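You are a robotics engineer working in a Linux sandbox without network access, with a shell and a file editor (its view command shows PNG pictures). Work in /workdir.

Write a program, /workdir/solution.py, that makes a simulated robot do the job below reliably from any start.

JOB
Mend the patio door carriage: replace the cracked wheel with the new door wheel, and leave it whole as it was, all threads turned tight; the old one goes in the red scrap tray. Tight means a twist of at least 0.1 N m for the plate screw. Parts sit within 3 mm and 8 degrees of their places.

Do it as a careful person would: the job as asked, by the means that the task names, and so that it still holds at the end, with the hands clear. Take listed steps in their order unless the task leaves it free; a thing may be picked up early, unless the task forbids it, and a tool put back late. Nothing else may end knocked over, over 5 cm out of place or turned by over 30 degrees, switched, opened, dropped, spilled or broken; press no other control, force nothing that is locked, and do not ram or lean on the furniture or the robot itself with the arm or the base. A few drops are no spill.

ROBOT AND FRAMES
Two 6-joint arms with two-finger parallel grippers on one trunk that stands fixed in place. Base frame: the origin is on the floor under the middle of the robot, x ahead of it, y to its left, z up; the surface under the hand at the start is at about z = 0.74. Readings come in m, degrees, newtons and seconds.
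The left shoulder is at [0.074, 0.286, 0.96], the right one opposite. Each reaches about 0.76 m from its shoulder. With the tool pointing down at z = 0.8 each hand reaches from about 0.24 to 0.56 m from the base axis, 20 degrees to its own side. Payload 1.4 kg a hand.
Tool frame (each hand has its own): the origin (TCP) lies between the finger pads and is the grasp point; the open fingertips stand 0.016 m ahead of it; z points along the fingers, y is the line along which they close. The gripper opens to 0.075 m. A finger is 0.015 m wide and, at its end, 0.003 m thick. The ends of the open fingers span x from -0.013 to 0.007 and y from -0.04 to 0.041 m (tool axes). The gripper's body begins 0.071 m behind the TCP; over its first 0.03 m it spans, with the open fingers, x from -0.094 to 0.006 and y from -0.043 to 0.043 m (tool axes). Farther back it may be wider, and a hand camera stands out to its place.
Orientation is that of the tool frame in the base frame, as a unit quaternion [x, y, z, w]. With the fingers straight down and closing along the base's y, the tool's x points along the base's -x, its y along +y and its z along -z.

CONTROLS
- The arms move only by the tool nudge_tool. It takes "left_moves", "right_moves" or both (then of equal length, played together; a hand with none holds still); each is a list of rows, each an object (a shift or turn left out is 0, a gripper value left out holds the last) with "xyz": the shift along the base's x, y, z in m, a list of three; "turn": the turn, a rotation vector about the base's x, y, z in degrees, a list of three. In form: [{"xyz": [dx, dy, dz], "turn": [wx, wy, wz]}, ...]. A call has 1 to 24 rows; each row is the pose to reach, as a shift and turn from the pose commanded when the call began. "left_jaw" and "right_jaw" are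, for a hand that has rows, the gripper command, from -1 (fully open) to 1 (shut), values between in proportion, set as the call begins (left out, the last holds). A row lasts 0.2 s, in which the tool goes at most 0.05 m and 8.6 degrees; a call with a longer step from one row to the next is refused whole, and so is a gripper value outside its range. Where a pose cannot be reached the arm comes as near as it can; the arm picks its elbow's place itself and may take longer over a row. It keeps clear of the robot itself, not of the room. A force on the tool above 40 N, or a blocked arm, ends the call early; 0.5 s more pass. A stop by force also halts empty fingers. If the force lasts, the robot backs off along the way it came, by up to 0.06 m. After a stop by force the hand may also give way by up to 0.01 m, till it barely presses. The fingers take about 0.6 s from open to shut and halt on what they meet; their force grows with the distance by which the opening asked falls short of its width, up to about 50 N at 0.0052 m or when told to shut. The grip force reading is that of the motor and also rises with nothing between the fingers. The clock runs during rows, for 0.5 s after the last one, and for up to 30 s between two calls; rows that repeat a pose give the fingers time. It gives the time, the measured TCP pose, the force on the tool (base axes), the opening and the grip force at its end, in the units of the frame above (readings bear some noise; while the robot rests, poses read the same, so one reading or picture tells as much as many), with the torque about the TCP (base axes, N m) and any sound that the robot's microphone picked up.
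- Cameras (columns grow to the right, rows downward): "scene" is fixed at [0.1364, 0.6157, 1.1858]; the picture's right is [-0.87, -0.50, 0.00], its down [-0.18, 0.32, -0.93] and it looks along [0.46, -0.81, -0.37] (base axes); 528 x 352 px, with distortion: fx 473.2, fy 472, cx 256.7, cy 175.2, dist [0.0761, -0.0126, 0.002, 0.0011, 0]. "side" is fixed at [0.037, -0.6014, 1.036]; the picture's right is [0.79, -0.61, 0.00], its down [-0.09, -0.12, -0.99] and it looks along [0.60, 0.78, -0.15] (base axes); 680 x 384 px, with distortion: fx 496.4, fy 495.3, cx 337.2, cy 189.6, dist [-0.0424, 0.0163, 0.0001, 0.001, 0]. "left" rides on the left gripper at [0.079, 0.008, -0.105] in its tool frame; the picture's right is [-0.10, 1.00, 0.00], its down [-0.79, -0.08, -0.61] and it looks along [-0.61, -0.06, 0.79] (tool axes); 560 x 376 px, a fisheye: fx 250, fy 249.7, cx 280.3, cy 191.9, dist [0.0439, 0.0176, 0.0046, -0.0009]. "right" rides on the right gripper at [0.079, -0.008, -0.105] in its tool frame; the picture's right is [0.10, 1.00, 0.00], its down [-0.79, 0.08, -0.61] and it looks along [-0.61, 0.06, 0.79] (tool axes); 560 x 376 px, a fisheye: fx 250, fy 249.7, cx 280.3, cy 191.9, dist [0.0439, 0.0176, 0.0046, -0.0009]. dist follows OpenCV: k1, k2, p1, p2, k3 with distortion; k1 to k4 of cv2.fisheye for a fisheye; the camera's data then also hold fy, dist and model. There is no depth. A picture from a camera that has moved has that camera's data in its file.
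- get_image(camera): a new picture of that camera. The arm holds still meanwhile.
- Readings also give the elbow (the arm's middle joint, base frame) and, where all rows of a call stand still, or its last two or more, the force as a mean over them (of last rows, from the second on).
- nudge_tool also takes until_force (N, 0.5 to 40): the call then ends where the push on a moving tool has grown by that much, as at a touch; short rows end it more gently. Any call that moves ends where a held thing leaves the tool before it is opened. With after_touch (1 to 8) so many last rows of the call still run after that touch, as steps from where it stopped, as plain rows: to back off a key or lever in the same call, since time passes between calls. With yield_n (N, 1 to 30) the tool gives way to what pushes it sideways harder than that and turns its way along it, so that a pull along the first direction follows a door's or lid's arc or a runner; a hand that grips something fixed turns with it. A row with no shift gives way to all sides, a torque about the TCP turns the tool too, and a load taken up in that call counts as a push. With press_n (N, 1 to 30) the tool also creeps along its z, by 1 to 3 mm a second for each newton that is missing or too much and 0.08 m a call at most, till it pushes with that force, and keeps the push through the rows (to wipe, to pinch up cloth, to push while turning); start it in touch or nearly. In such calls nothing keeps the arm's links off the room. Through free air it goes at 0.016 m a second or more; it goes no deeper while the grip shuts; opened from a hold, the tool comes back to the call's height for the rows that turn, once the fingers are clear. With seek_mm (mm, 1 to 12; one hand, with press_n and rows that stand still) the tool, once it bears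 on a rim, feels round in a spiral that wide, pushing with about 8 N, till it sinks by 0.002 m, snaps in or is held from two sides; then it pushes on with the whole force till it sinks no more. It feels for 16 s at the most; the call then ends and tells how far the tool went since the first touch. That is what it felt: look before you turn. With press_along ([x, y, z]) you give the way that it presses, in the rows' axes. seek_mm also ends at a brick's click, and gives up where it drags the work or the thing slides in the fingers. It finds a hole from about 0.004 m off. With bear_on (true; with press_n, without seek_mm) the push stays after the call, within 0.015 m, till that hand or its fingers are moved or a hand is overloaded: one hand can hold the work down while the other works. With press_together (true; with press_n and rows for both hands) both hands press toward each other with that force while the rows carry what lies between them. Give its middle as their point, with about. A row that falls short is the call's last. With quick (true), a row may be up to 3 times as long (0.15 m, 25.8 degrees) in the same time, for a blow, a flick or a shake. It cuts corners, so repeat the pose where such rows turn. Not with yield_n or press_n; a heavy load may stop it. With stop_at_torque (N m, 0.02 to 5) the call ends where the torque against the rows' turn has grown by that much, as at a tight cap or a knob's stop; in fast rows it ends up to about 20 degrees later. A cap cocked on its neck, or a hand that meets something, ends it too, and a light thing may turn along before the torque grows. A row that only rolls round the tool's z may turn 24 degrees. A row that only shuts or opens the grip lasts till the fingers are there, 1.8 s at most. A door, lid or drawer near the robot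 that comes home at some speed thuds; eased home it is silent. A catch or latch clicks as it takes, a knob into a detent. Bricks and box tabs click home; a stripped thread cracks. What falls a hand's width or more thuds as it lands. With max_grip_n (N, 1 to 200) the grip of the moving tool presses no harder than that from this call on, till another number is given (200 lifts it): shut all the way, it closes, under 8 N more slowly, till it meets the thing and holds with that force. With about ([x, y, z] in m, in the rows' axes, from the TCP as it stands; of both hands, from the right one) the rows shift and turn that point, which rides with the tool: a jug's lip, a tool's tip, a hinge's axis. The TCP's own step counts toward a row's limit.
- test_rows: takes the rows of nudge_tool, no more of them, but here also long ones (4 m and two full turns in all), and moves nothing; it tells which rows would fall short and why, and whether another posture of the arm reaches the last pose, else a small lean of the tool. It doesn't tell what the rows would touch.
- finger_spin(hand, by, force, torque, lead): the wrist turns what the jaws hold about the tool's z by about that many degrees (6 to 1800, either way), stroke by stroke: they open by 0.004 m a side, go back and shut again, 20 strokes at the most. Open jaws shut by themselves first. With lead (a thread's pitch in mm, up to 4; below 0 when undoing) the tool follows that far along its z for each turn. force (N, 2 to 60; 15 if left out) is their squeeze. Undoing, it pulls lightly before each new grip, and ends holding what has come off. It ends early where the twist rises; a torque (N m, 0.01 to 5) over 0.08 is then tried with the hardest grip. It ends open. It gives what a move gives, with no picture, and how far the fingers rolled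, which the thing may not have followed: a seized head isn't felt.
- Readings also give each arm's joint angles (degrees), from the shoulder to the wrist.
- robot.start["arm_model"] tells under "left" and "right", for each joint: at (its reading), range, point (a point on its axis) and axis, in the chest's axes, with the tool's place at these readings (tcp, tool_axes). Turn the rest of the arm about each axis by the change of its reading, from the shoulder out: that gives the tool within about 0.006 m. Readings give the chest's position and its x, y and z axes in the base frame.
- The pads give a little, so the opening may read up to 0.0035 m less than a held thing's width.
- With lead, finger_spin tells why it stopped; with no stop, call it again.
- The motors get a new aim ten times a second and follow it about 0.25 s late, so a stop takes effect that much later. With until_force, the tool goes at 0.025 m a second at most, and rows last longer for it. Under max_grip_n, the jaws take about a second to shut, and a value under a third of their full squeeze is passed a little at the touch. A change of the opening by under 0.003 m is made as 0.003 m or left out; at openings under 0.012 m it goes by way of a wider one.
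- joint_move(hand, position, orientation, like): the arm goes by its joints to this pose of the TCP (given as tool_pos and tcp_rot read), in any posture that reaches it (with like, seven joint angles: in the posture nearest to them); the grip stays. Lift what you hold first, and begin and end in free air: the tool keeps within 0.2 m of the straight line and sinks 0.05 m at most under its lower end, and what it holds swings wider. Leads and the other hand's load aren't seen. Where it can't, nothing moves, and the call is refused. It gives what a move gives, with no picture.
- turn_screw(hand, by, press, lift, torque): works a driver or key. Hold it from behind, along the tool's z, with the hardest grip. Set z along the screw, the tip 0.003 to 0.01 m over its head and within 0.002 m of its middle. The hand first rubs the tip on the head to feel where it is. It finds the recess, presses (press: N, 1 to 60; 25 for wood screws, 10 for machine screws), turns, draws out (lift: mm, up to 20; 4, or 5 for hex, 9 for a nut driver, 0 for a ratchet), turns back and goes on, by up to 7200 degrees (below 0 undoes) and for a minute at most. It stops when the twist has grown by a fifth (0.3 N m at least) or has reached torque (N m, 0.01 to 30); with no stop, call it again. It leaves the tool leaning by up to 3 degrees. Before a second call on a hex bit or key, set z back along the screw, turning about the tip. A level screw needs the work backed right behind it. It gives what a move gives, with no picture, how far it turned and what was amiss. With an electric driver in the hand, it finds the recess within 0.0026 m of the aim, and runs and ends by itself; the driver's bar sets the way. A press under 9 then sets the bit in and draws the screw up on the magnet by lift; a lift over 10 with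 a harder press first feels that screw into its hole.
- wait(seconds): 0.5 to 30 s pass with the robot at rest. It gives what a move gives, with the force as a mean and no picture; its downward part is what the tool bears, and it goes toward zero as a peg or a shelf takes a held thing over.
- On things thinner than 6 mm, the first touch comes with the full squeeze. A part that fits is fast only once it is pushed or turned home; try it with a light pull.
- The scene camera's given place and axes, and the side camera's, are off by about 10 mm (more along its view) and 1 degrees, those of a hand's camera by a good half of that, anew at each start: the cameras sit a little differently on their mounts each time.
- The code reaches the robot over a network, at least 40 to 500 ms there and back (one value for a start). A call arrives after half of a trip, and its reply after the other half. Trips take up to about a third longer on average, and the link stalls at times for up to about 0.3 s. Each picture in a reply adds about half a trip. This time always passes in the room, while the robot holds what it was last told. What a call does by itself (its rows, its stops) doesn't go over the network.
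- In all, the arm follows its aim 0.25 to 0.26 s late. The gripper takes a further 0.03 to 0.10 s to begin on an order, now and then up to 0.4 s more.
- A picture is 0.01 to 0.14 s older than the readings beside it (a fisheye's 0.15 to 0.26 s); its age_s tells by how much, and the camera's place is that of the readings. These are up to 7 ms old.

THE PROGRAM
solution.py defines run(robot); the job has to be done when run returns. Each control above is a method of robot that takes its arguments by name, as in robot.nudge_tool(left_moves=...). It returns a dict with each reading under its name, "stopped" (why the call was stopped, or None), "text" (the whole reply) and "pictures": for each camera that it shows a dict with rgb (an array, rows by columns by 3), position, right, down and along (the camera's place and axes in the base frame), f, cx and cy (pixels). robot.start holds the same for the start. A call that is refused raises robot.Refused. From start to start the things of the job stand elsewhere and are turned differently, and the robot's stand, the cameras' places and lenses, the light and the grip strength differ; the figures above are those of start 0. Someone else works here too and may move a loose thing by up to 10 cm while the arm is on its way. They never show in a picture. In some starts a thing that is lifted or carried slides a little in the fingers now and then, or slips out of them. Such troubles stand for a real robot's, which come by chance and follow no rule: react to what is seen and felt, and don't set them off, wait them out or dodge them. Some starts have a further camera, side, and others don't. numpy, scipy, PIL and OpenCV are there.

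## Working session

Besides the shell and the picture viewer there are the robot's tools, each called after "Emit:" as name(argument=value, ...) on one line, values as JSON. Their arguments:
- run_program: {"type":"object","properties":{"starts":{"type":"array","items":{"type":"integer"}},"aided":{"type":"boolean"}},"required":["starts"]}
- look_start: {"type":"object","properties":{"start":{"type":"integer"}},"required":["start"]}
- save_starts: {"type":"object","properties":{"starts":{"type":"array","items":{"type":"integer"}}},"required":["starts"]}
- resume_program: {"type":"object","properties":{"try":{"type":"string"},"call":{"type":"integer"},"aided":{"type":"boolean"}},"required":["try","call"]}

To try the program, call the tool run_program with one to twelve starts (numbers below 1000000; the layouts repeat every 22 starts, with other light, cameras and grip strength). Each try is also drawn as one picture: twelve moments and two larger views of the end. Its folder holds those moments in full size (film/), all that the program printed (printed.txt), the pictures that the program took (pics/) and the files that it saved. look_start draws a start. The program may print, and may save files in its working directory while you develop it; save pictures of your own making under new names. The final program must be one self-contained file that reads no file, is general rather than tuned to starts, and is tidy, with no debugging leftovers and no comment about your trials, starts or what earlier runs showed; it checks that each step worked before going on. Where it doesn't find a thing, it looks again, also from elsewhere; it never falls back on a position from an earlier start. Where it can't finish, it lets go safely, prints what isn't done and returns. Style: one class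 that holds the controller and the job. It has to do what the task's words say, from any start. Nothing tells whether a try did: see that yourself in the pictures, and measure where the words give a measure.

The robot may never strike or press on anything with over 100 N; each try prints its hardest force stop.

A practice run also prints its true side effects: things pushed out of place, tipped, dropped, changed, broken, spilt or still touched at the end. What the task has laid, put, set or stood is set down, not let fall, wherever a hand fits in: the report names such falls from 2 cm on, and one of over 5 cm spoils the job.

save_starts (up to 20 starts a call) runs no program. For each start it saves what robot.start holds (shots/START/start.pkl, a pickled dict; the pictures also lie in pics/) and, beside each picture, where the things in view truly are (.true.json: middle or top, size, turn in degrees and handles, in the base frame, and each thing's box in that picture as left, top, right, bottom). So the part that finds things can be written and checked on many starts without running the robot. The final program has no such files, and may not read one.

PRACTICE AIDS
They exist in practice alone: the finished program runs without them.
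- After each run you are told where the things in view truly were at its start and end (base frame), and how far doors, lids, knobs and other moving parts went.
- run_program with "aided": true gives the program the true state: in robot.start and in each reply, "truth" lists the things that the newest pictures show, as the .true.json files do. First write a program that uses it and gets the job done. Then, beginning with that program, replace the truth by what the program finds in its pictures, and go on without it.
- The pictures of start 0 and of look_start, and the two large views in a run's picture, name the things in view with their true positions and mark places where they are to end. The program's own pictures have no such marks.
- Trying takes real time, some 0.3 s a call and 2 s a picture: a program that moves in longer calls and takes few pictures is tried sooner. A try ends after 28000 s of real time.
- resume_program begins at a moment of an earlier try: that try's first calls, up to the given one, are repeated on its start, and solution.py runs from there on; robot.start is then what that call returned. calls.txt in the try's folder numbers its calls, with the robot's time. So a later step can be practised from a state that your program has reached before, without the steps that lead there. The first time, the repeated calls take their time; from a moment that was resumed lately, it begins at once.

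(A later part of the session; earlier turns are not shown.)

```bash
cd /workdir && wc -l src/*.py && cat src/a_geom.py src/b_vision.py src/c_arm.py
```

```text
   85 src/a_geom.py
  285 src/b_vision.py
   52 src/c_arm.py
  168 src/d_shapes.py
  530 src/e_control.py
  618 src/f_job.py
 1738 total
"""Mends the patio door carriage: swaps the cracked wheel for the new one."""
import re
from functools import lru_cache
from itertools import chain, combinations, product

import cv2
import numpy as np
from scipy.spatial import ConvexHull
from scipy.spatial.transform import Rotation

MM = 0.001
DEG = np.pi / 180
UP = np.array([0.0, 0.0, 1.0])


# ---------------------------------------------------------------- poses (4 x 4 matrices)

def pose(xyz=(0, 0, 0), rotvec=(0, 0, 0)):
    out = np.eye(4)
    out[:3, :3] = cv2.Rodrigues(np.array(rotvec, float))[0]
    out[:3, 3] = xyz
    return out


def inv(a):
    out = np.eye(4)
    out[:3, :3] = a[:3, :3].T
    out[:3, 3] = -a[:3, :3].T @ a[:3, 3]
    return out


def apply(a, points):
    return np.asarray(points, float) @ a[:3, :3].T + a[:3, 3]


def twist(step, pivot):
    """The motion that turns by step[3:] about the pivot and shifts by step[:3]."""
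    out = pose(rotvec=step[3:6])
    out[:3, 3] = pivot - out[:3, :3] @ pivot + step[:3]
    return out


def gap(to, start):
    """Shift and rotation vector from one pose to another."""
    turn = Rotation.from_matrix(to[:3, :3] @ start[:3, :3].T).as_rotvec()
    return np.concatenate([to[:3, 3] - start[:3, 3], turn])


def moved(a, step):
    return twist(np.asarray(step, float), a[:3, 3]) @ a


def raised(a, height):
    return pose((0, 0, height)) @ a


def heading(a):
    return np.arctan2(a[1, 0] - a[0, 1], a[0, 0] + a[1, 1])


def standing(xyz, yaw=0.0):
    return pose(xyz, (0, 0, yaw))


def wrap(angle, period):
    return (angle + period / 2) % period - period / 2


def upright(a, height):
    """The pose stood straight at this height, with whichever of its two long sides is nearer to the robot in front."""
    return standing((a[0, 3], a[1, 3], height), wrap(heading(a), np.pi))


def hand_pose(xyz, yaw=0.0, pitch=0.0):
    """Fingers down, tipped forward by pitch, and turned about the vertical by yaw."""
    return standing(xyz, yaw) @ pose(rotvec=(0, np.pi - pitch, 0))


def unit(v):
    return v / (np.linalg.norm(v, axis=-1, keepdims=True) + 1e-12)


def norm(v):
    return np.linalg.norm(v, axis=-1)


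# ---------------------------------------------------------------- shapes
# A shape is a list of pieces. A piece may have: "planes", a convex solid that hides what is behind it;
# "edges", points with tangents; "side", the wall of an upright cylinder or cone, whose outline depends on the view.

def solid(corners):
    return {"planes": np.unique(ConvexHull(corners).equations.round(7), axis=0), "corners": np.array(corners)}


def line(a, b, step=4 * MM, trim=1 * MM):
    a, b = np.array(a, float), np.array(b, float)
    length = norm(b - a)
    count = max(1, int(round(length / step)))
    along = (trim + (np.arange(count) + 0.5) / count * (length - 2 * trim))[:, None]
    return {"edges": np.hstack([a + along * unit(b - a), np.tile(unit(b - a), (count, 1))])}


def circle(x, y, z, radius, count=24):
    angle = (np.arange(count) + 0.5) * 2 * np.pi / count
    c, s, o = np.cos(angle), np.sin(angle), np.zeros(count)
    return {"edges": np.stack([x + radius * c, y + radius * s, z + o, -s, c, o], 1)}


def outline(corners, **spacing):
    return [line(a, b, **spacing) for a, b in zip(corners, list(corners[1:]) + [corners[0]])]


def rectangle(x0, x1, y0, y1, z):
    return [(x0, y0, z), (x1, y0, z), (x1, y1, z), (x0, y1, z)]


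def box(x0, x1, y0, y1, z0, z1, edges="tbs", **spacing):
    """A box with the edges of its (t)op, (b)ottom and (s)ides."""
    low, high = rectangle(x0, x1, y0, y1, z0), rectangle(x0, x1, y0, y1, z1)
    out = [solid(low + high)]
    out += outline(high, **spacing) if "t" in edges else []
    out += outline(low, **spacing) if "b" in edges else []
    out += [line(a, b, **spacing) for a, b in zip(low, high)] if "s" in edges else []
    return out


def disc(x, y, z0, z1, radius, edges="tbs", count=24, step=3 * MM, foot=None):
    """An upright cylinder with the edges of its (t)op, (b)ottom and (s)ide; a cone if its foot has another radius."""
    ends = (radius if foot is None else foot, z0, "b"), (radius, z1, "t")
    out = [solid(np.vstack([circle(x, y, z, size, 16)["edges"][:, :3] for size, z, _ in ends]))]
    out += [circle(x, y, z, size, count) for size, z, key in ends if key in edges]
    if "s" in edges:
        out.append({"side": (x, y, line((ends[0][0], 0, z0), (radius, 0, z1), step, 0)["edges"])})
    return out


def placed(shape, at):
    """The shape as it stands at an upright pose."""
    out = []
    for piece in shape:
        if "corners" in piece:
            out.append(solid(apply(at, piece["corners"])))
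        elif "edges" in piece:
            out.append({"edges": np.hstack([apply(at, piece["edges"][:, :3]), piece["edges"][:, 3:] @ at[:3, :3].T])})
        else:
            x, y, z = apply(at, (*piece["side"][:2], 0))
            out.append({"side": (x, y, piece["side"][2] + (0, 0, z, 0, 0, 0))})
    return out


def edge_points(shape, eye):
    """Points and tangents of a shape's edges for an eye in the shape's frame."""
    rows = [piece["edges"] for piece in shape if "edges" in piece]
    for x, y, wall in (piece["side"] for piece in shape if "side" in piece):
        radius, _, z, outward, _, upward = wall.T
        cosine = (radius + outward / upward * (eye[2] - z)) / (np.hypot(eye[0] - x, eye[1] - y) + 1e-9)
        for side in (-1, 1):
            angle = np.arctan2(eye[1] - y, eye[0] - x) + side * np.arccos(cosine.clip(-1, 1))
            c, s = np.cos(angle), np.sin(angle)
            rows.append(np.stack([x + radius * c, y + radius * s, z, outward * c, outward * s, upward], 1)[abs(cosine) < 1])
    return np.vstack(rows)


def outer_points(shape):
    """The corners of a shape's solids, and points between those of the simpler ones."""
    out = []
    for corners in (piece["corners"] for piece in shape if "corners" in piece):
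        pairs = combinations(corners, 2) if len(corners) <= 8 else ()
        out += [corners] + [line(a, b, 0.03, 0)["edges"][:, :3] for a, b in pairs]
    return np.unique(np.vstack(out).round(4), axis=0)


def distance(points, shape, at):
    """How far, at the least, each point lies outside the shape's solids."""
    points = apply(inv(at), points)
    solids = [piece["planes"] for piece in shape if "planes" in piece]
    return np.min([(points @ planes[:, :3].T + planes[:, 3]).max(1) for planes in solids], 0)


def hidden(eye, points, shape, at, margin=-0.25 * MM):
    """Which points the shape's solids, grown by the margin, hide from the eye."""
    back = inv(at)
    eye, points = apply(back, eye), apply(back, points)
    out = np.zeros(len(points), bool)
    for planes in (piece["planes"] for piece in shape if "planes" in piece):
        outside = planes[:, :3] @ eye + planes[:, 3] - margin
        rate = (points - eye) @ planes[:, :3].T
        cross = -outside / np.where(np.abs(rate) < 1e-12, 1e-12, rate)
        enter = np.where(rate < 0, cross, 0).max(1).clip(0)
        leave = np.where(rate >= 0, cross, 1).min(1).clip(None, 1)
        out |= enter < leave
    return out


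# ---------------------------------------------------------------- pictures
# A view is a picture's dict with "pose", the camera's best known pose, and "screens", what may block the view.

def make_view(picture):
    view = dict(picture)
    axes = np.array([picture["right"], picture["down"], picture["along"]]).T
    view["read"] = pose(picture["position"], Rotation.from_matrix(axes).as_rotvec())
    view["pose"] = view["read"].copy()
    view["screens"] = []
    view["image"] = cv2.GaussianBlur(np.asarray(picture["rgb"], np.float32), (0, 0), 0.6)
    return view


def project(view, points):
    p = apply(inv(view["pose"]), points)
    k = view.get("dist", np.zeros(5))
    if view.get("model") == "fisheye":
        radius = np.hypot(p[..., 0], p[..., 1]) + 1e-12
        angle = np.arctan2(radius, p[..., 2])
        a2 = angle ** 2
        scale = angle * (1 + a2 * (k[0] + a2 * (k[1] + a2 * (k[2] + a2 * k[3])))) / radius
        x, y = p[..., 0] * scale, p[..., 1] * scale
        off = angle > 1.15
    else:
        a, b = p[..., 0] / p[..., 2], p[..., 1] / p[..., 2]
        r2 = a * a + b * b
        scale = 1 + r2 * (k[0] + r2 * (k[1] + r2 * k[4]))
        x = a * scale + 2 * k[2] * a * b + k[3] * (r2 + 2 * a * a)
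        y = b * scale + k[2] * (r2 + 2 * b * b) + 2 * k[3] * a * b
        off = (p[..., 2] <= 0) | (r2 > 1.2)
    pixels = np.stack([view["f"] * x + view["cx"], view.get("fy", view["f"]) * y + view["cy"]], -1)
    pixels[off] = -1000
    return pixels


def in_frame(view, pixels, border=3):
    rows, columns = view["image"].shape[:2]
    return ((pixels > border) & (pixels < (columns - 1 - border, rows - 1 - border))).all(-1)


def in_sight(view, points):
    flat = np.reshape(points, (-1, 3))
    seen = in_frame(view, project(view, flat))
    for shape, at, margin in view["screens"]:
        seen[seen] = ~hidden(view["pose"][:3, 3], flat[seen], shape, at, margin)
    return seen.reshape(np.shape(points)[:-1])


def sample(image, pixels):
    flat = np.asarray(pixels, np.float32).reshape(-1, 2)
    padded = np.zeros((-(-len(flat) // 512) * 512 or 512, 2), np.float32)
    padded[:len(flat)] = flat
    out = cv2.remap(image, padded.reshape(-1, 512, 2), None, cv2.INTER_LINEAR, borderMode=cv2.BORDER_REPLICATE)
    return out.reshape(len(padded), -1)[:len(flat)].reshape(np.shape(pixels)[:-1] + image.shape[2:])


def visible_edges(view, shape, at):
    """The shape's edge points that the view should show, in the shape's frame, with their normals in the picture."""
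    eye = view["pose"][:3, 3]
    edges = edge_points(shape, apply(inv(at), eye))
    points = apply(at, edges[:, :3])
    keep = in_sight(view, points)
    keep[keep] = ~hidden(eye, points[keep], shape, at)
    edges, points = edges[keep], points[keep]
    tangents = unit(project(view, points + 1e-5 * edges[:, 3:] @ at[:3, :3].T) - project(view, points))
    return edges[:, :3], tangents[:, ::-1] * (1, -1)


def edge_strength(view, pixels, normals, reach):
    """Colour change per pixel across each edge point, at half-pixel offsets along its normal."""
    offsets = np.arange(-np.ceil(2 * reach) - 2, np.ceil(2 * reach) + 3) / 2
    across = pixels[:, None] + offsets[None, :, None] * normals[:, None]
    along = (normals[:, ::-1] * (1, -1))[:, None]
    colours = sum(sample(view["image"], across + k * along) for k in (-1, 0, 1)) / 3
    return offsets[1:-1], norm(colours[:, 2:] - colours[:, :-2])


def find_edges(view, pixels, normals, reach):
    """For each edge point the offset of the likeliest edge along its normal, and that edge's weight."""
    offsets, strength = edge_strength(view, pixels, normals, reach)
    before, here, after = strength[:, :-2], strength[:, 1:-1], strength[:, 2:]
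    peaks = (here >= before) & (here > after) & (here > 4)
    merit = peaks * np.sqrt(here.clip(0, 60)) * np.exp(-1.5 * (offsets[1:-1] / reach) ** 2)
    index = (np.arange(len(pixels)), merit.argmax(1))
    bend = np.minimum(before[index] - 2 * here[index] + after[index], -1e-6)
    offset = offsets[1:-1][index[1]] + (0.25 * (before[index] - after[index]) / bend).clip(-0.25, 0.25)
    return offset, peaks[index] * ((here[index] - 4) / 14).clip(0, 1)


def spread(shift, turn):
    """Covariance of a twist from its standard deviations in mm and degrees (one value or three each)."""
    return np.diag(np.concatenate([np.ones(3) * shift * MM, np.ones(3) * turn * DEG]) ** 2)


def fit(views, shape, guess, doubt, pivot=None, start=None, reaches=(5, 3.5, 2.5, 2, 1.5, 1.5)):
    """Lays the shape's edges on those in the views. doubt is the covariance of the guess, as a twist about the pivot.

    Returns the pose "at", its covariance "doubt", the "share" of the edges that was found and their "count".
    """
    pivot = guess[:3, 3] if pivot is None else pivot
    prior = np.linalg.inv(doubt)
    step = np.zeros(6) if start is None else np.array(start, float)
    nudges = 1e-5 * np.eye(6)
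    result = {"at": guess, "doubt": doubt, "share": 0.0, "count": 0.0, "step": np.zeros(6), "surprise": 0.0}
    for reach in reaches:
        at = twist(step, pivot) @ guess
        nudged = np.array([twist(step + nudge, pivot) @ guess for nudge in nudges])
        slopes, offsets, weights = [np.zeros((0, 6))], [[]], [[]]
        for view in views:
            local, normals = visible_edges(view, shape, at)
            if len(local):
                pixels = project(view, apply(at, local))
                shifted = project(view, local @ nudged[:, :3, :3].transpose(0, 2, 1) + nudged[:, None, :3, 3])
                slopes.append((((shifted - pixels) * normals).sum(-1) / 1e-5).T.clip(-1e5, 1e5))
                offset, weight = find_edges(view, pixels, normals, reach)
                offsets.append(offset)
                weights.append(weight)
        slopes, offsets, weights = np.vstack(slopes), np.concatenate(offsets), np.concatenate(weights)
        if len(offsets) < 6:
            return result
        change = np.zeros(6)
        for width in (reach, reach * 0.6, reach * 0.4, reach * 0.4):
            trust = weights / (1 + ((offsets - slopes @ change) / width) ** 2) ** 2
            information = slopes.T @ (slopes * trust[:, None]) + prior
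            change = np.linalg.solve(information, slopes.T @ (trust * offsets) - prior @ step)
        step = step + change
        count = float((weights * np.exp(-0.5 * ((offsets - slopes @ change) / 0.6) ** 2)).sum())
        result = {"at": twist(step, pivot) @ guess, "doubt": np.linalg.inv(information), "step": step,
                  "share": count / len(offsets), "count": count, "surprise": float(step @ prior @ step)}
    return result


def search(views, shape, guess, doubt, pivot=None, draws=1500, tries=4):
    """Like fit, but first looks through all the poses that the doubt allows for good places to start from."""
    pivot = guess[:3, 3] if pivot is None else pivot
    root = np.linalg.cholesky(doubt)
    rng = np.random.default_rng(0)
    seen = [(view,) + visible_edges(view, shape, guess) for view in views]
    seen = [(view, local[::len(local) // 150 + 1], normals[::len(local) // 150 + 1])
            for view, local, normals in seen if len(local)]

    def merit(draw, blur):
        steps = draw @ root.T
        turns = Rotation.from_rotvec(steps[:, 3:]).as_matrix().transpose(0, 2, 1)
        total = -0.004 * (draw ** 2).sum(1)
        for view, local, normals in seen:
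            pixels = project(view, (apply(guess, local) - pivot) @ turns + pivot + steps[:, None, :3])
            total += sample_edge_map(view, blur, pixels, normals).mean(1) / len(seen)
        return total

    crowd = rng.normal(size=(draws, 6))
    crowd[0] = 0
    leaders = crowd[np.argsort(-merit(crowd, 3.0))[:12]]
    for blur, stride in ((3.0, 0.4), (3.0, 0.25), (2.0, 0.2), (2.0, 0.12), (1.0, 0.1), (1.0, 0.05)):
        crowd = leaders[:, None] + stride * rng.normal(size=(len(leaders), 50, 6)) * (np.arange(50) > 0)[:, None]
        merits = merit(crowd.reshape(-1, 6), blur).reshape(len(leaders), -1)
        leaders = crowd[np.arange(len(leaders)), merits.argmax(1)][np.argsort(-merits.max(1))]
    fits = [fit(views, shape, guess, doubt, pivot, root @ draw) for draw in leaders[:tries]]
    return max(fits, key=lambda found: found["share"] - 0.002 * found["surprise"])


def sample_edge_map(view, blur, pixels, normals):
    """How much edge of the right direction lies near each pixel."""
    maps = view.setdefault("edge maps", {})
    if blur not in maps:
        dx, dy = (cv2.Sobel(view["image"], cv2.CV_32F, k, 1 - k) / 8 for k in (1, 0))
        xx, yy, xy = (dx * dx).sum(-1), (dy * dy).sum(-1), (dx * dy).sum(-1)
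        size = np.sqrt(xx + yy) + 1e-6
        weight = ((size - 3) / 12).clip(0, 1) / size ** 2
        layers = np.dstack([(xx + yy) * weight, (xx - yy) * weight, 2 * xy * weight]).astype(np.float32)
        maps[blur] = cv2.GaussianBlur(layers, (0, 0), blur) * (1 + blur) / 2
    nx, ny = normals[:, 0], normals[:, 1]
    layers = sample(maps[blur], pixels)
    aligned = layers[..., 1] * (nx * nx - ny * ny) + layers[..., 2] * 2 * nx * ny
    return np.minimum(0.8 * aligned + 0.2 * layers[..., 0], 0.7) * in_frame(view, pixels)


# ---------------------------------------------------------------- arms

BENT = 36 * DEG  # with a straighter elbow an arm is unsteady


def make_arm(start, hand):
    """The chain of an arm's six joints, in the base frame, from the robot's own description."""
    model = start["arm_model"][hand]
    chest = pose(start["chest position"])
    chest[:3, :3] = np.array(start["chest axes"]).T
    used = [k for k, axis in enumerate(model["axis"]) if any(axis)]
    tool = pose(model["tcp"], Rotation.from_matrix(np.array(model["tool_axes"]).T).as_rotvec())
    return {"points": apply(chest, model["point"])[used], "axes": unit(np.array(model["axis"])[used] @ chest[:3, :3].T),
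            "home": np.radians(model["at"])[used], "range": np.radians(model["range"])[used], "tool": chest @ tool,
            "used": used}


def forward(arm, angles):
    """The tool's pose at these joint angles, its Jacobian, and a point on each joint's axis."""
    carry, axes, points = np.eye(4), [], []
    for point, axis, turn in zip(arm["points"], arm["axes"], angles - arm["home"]):
        axes.append(carry[:3, :3] @ axis)
        points.append(apply(carry, point))
        carry = carry @ twist(np.concatenate([np.zeros(3), axis * turn]), point)
    tool, axes, points = carry @ arm["tool"], np.array(axes), np.array(points)
    return tool, np.hstack([np.cross(axes, tool[:3, 3] - points), axes]).T, points


def solve(arm, goal, near=None, least_bend=BENT - 8 * DEG):
    """Joint angles for a tool pose, or for the nearest one."""
    angles = arm["home"].copy() if near is None else near
    low, high = arm["range"].T.copy()
    low[2] = least_bend
    weights = np.array([1, 1, 1, 0.15, 0.15, 0.15])
    for _ in range(25 if near is None else 8):
        tool, jacobian, _ = forward(arm, angles)
        error, jacobian = gap(goal, tool) * weights, jacobian * weights[:, None]
        for _ in range(2):
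            change = np.linalg.solve(jacobian.T @ jacobian + 1e-6 * np.eye(6), jacobian.T @ error)
            jacobian = jacobian * ~((angles <= low) & (change < 0) | (angles >= high) & (change > 0))
        if norm(change) < 1e-5:
            break
        angles = (angles + change * min(1.0, 0.5 / np.abs(change).max())).clip(low, high)
    return angles


def joint_room(arm, angles):
    """The least room in degrees that a joint has left. The arm keeps off the trunk and keeps its elbow bent."""
    low, high = arm["range"].T.copy()
    low[2], high[0], high[2] = BENT, 66 * DEG, 148 * DEG
    return (np.minimum(angles - low, high - angles) * (1, 1, 0.5, 1, 1, 1)).min() / DEG
```

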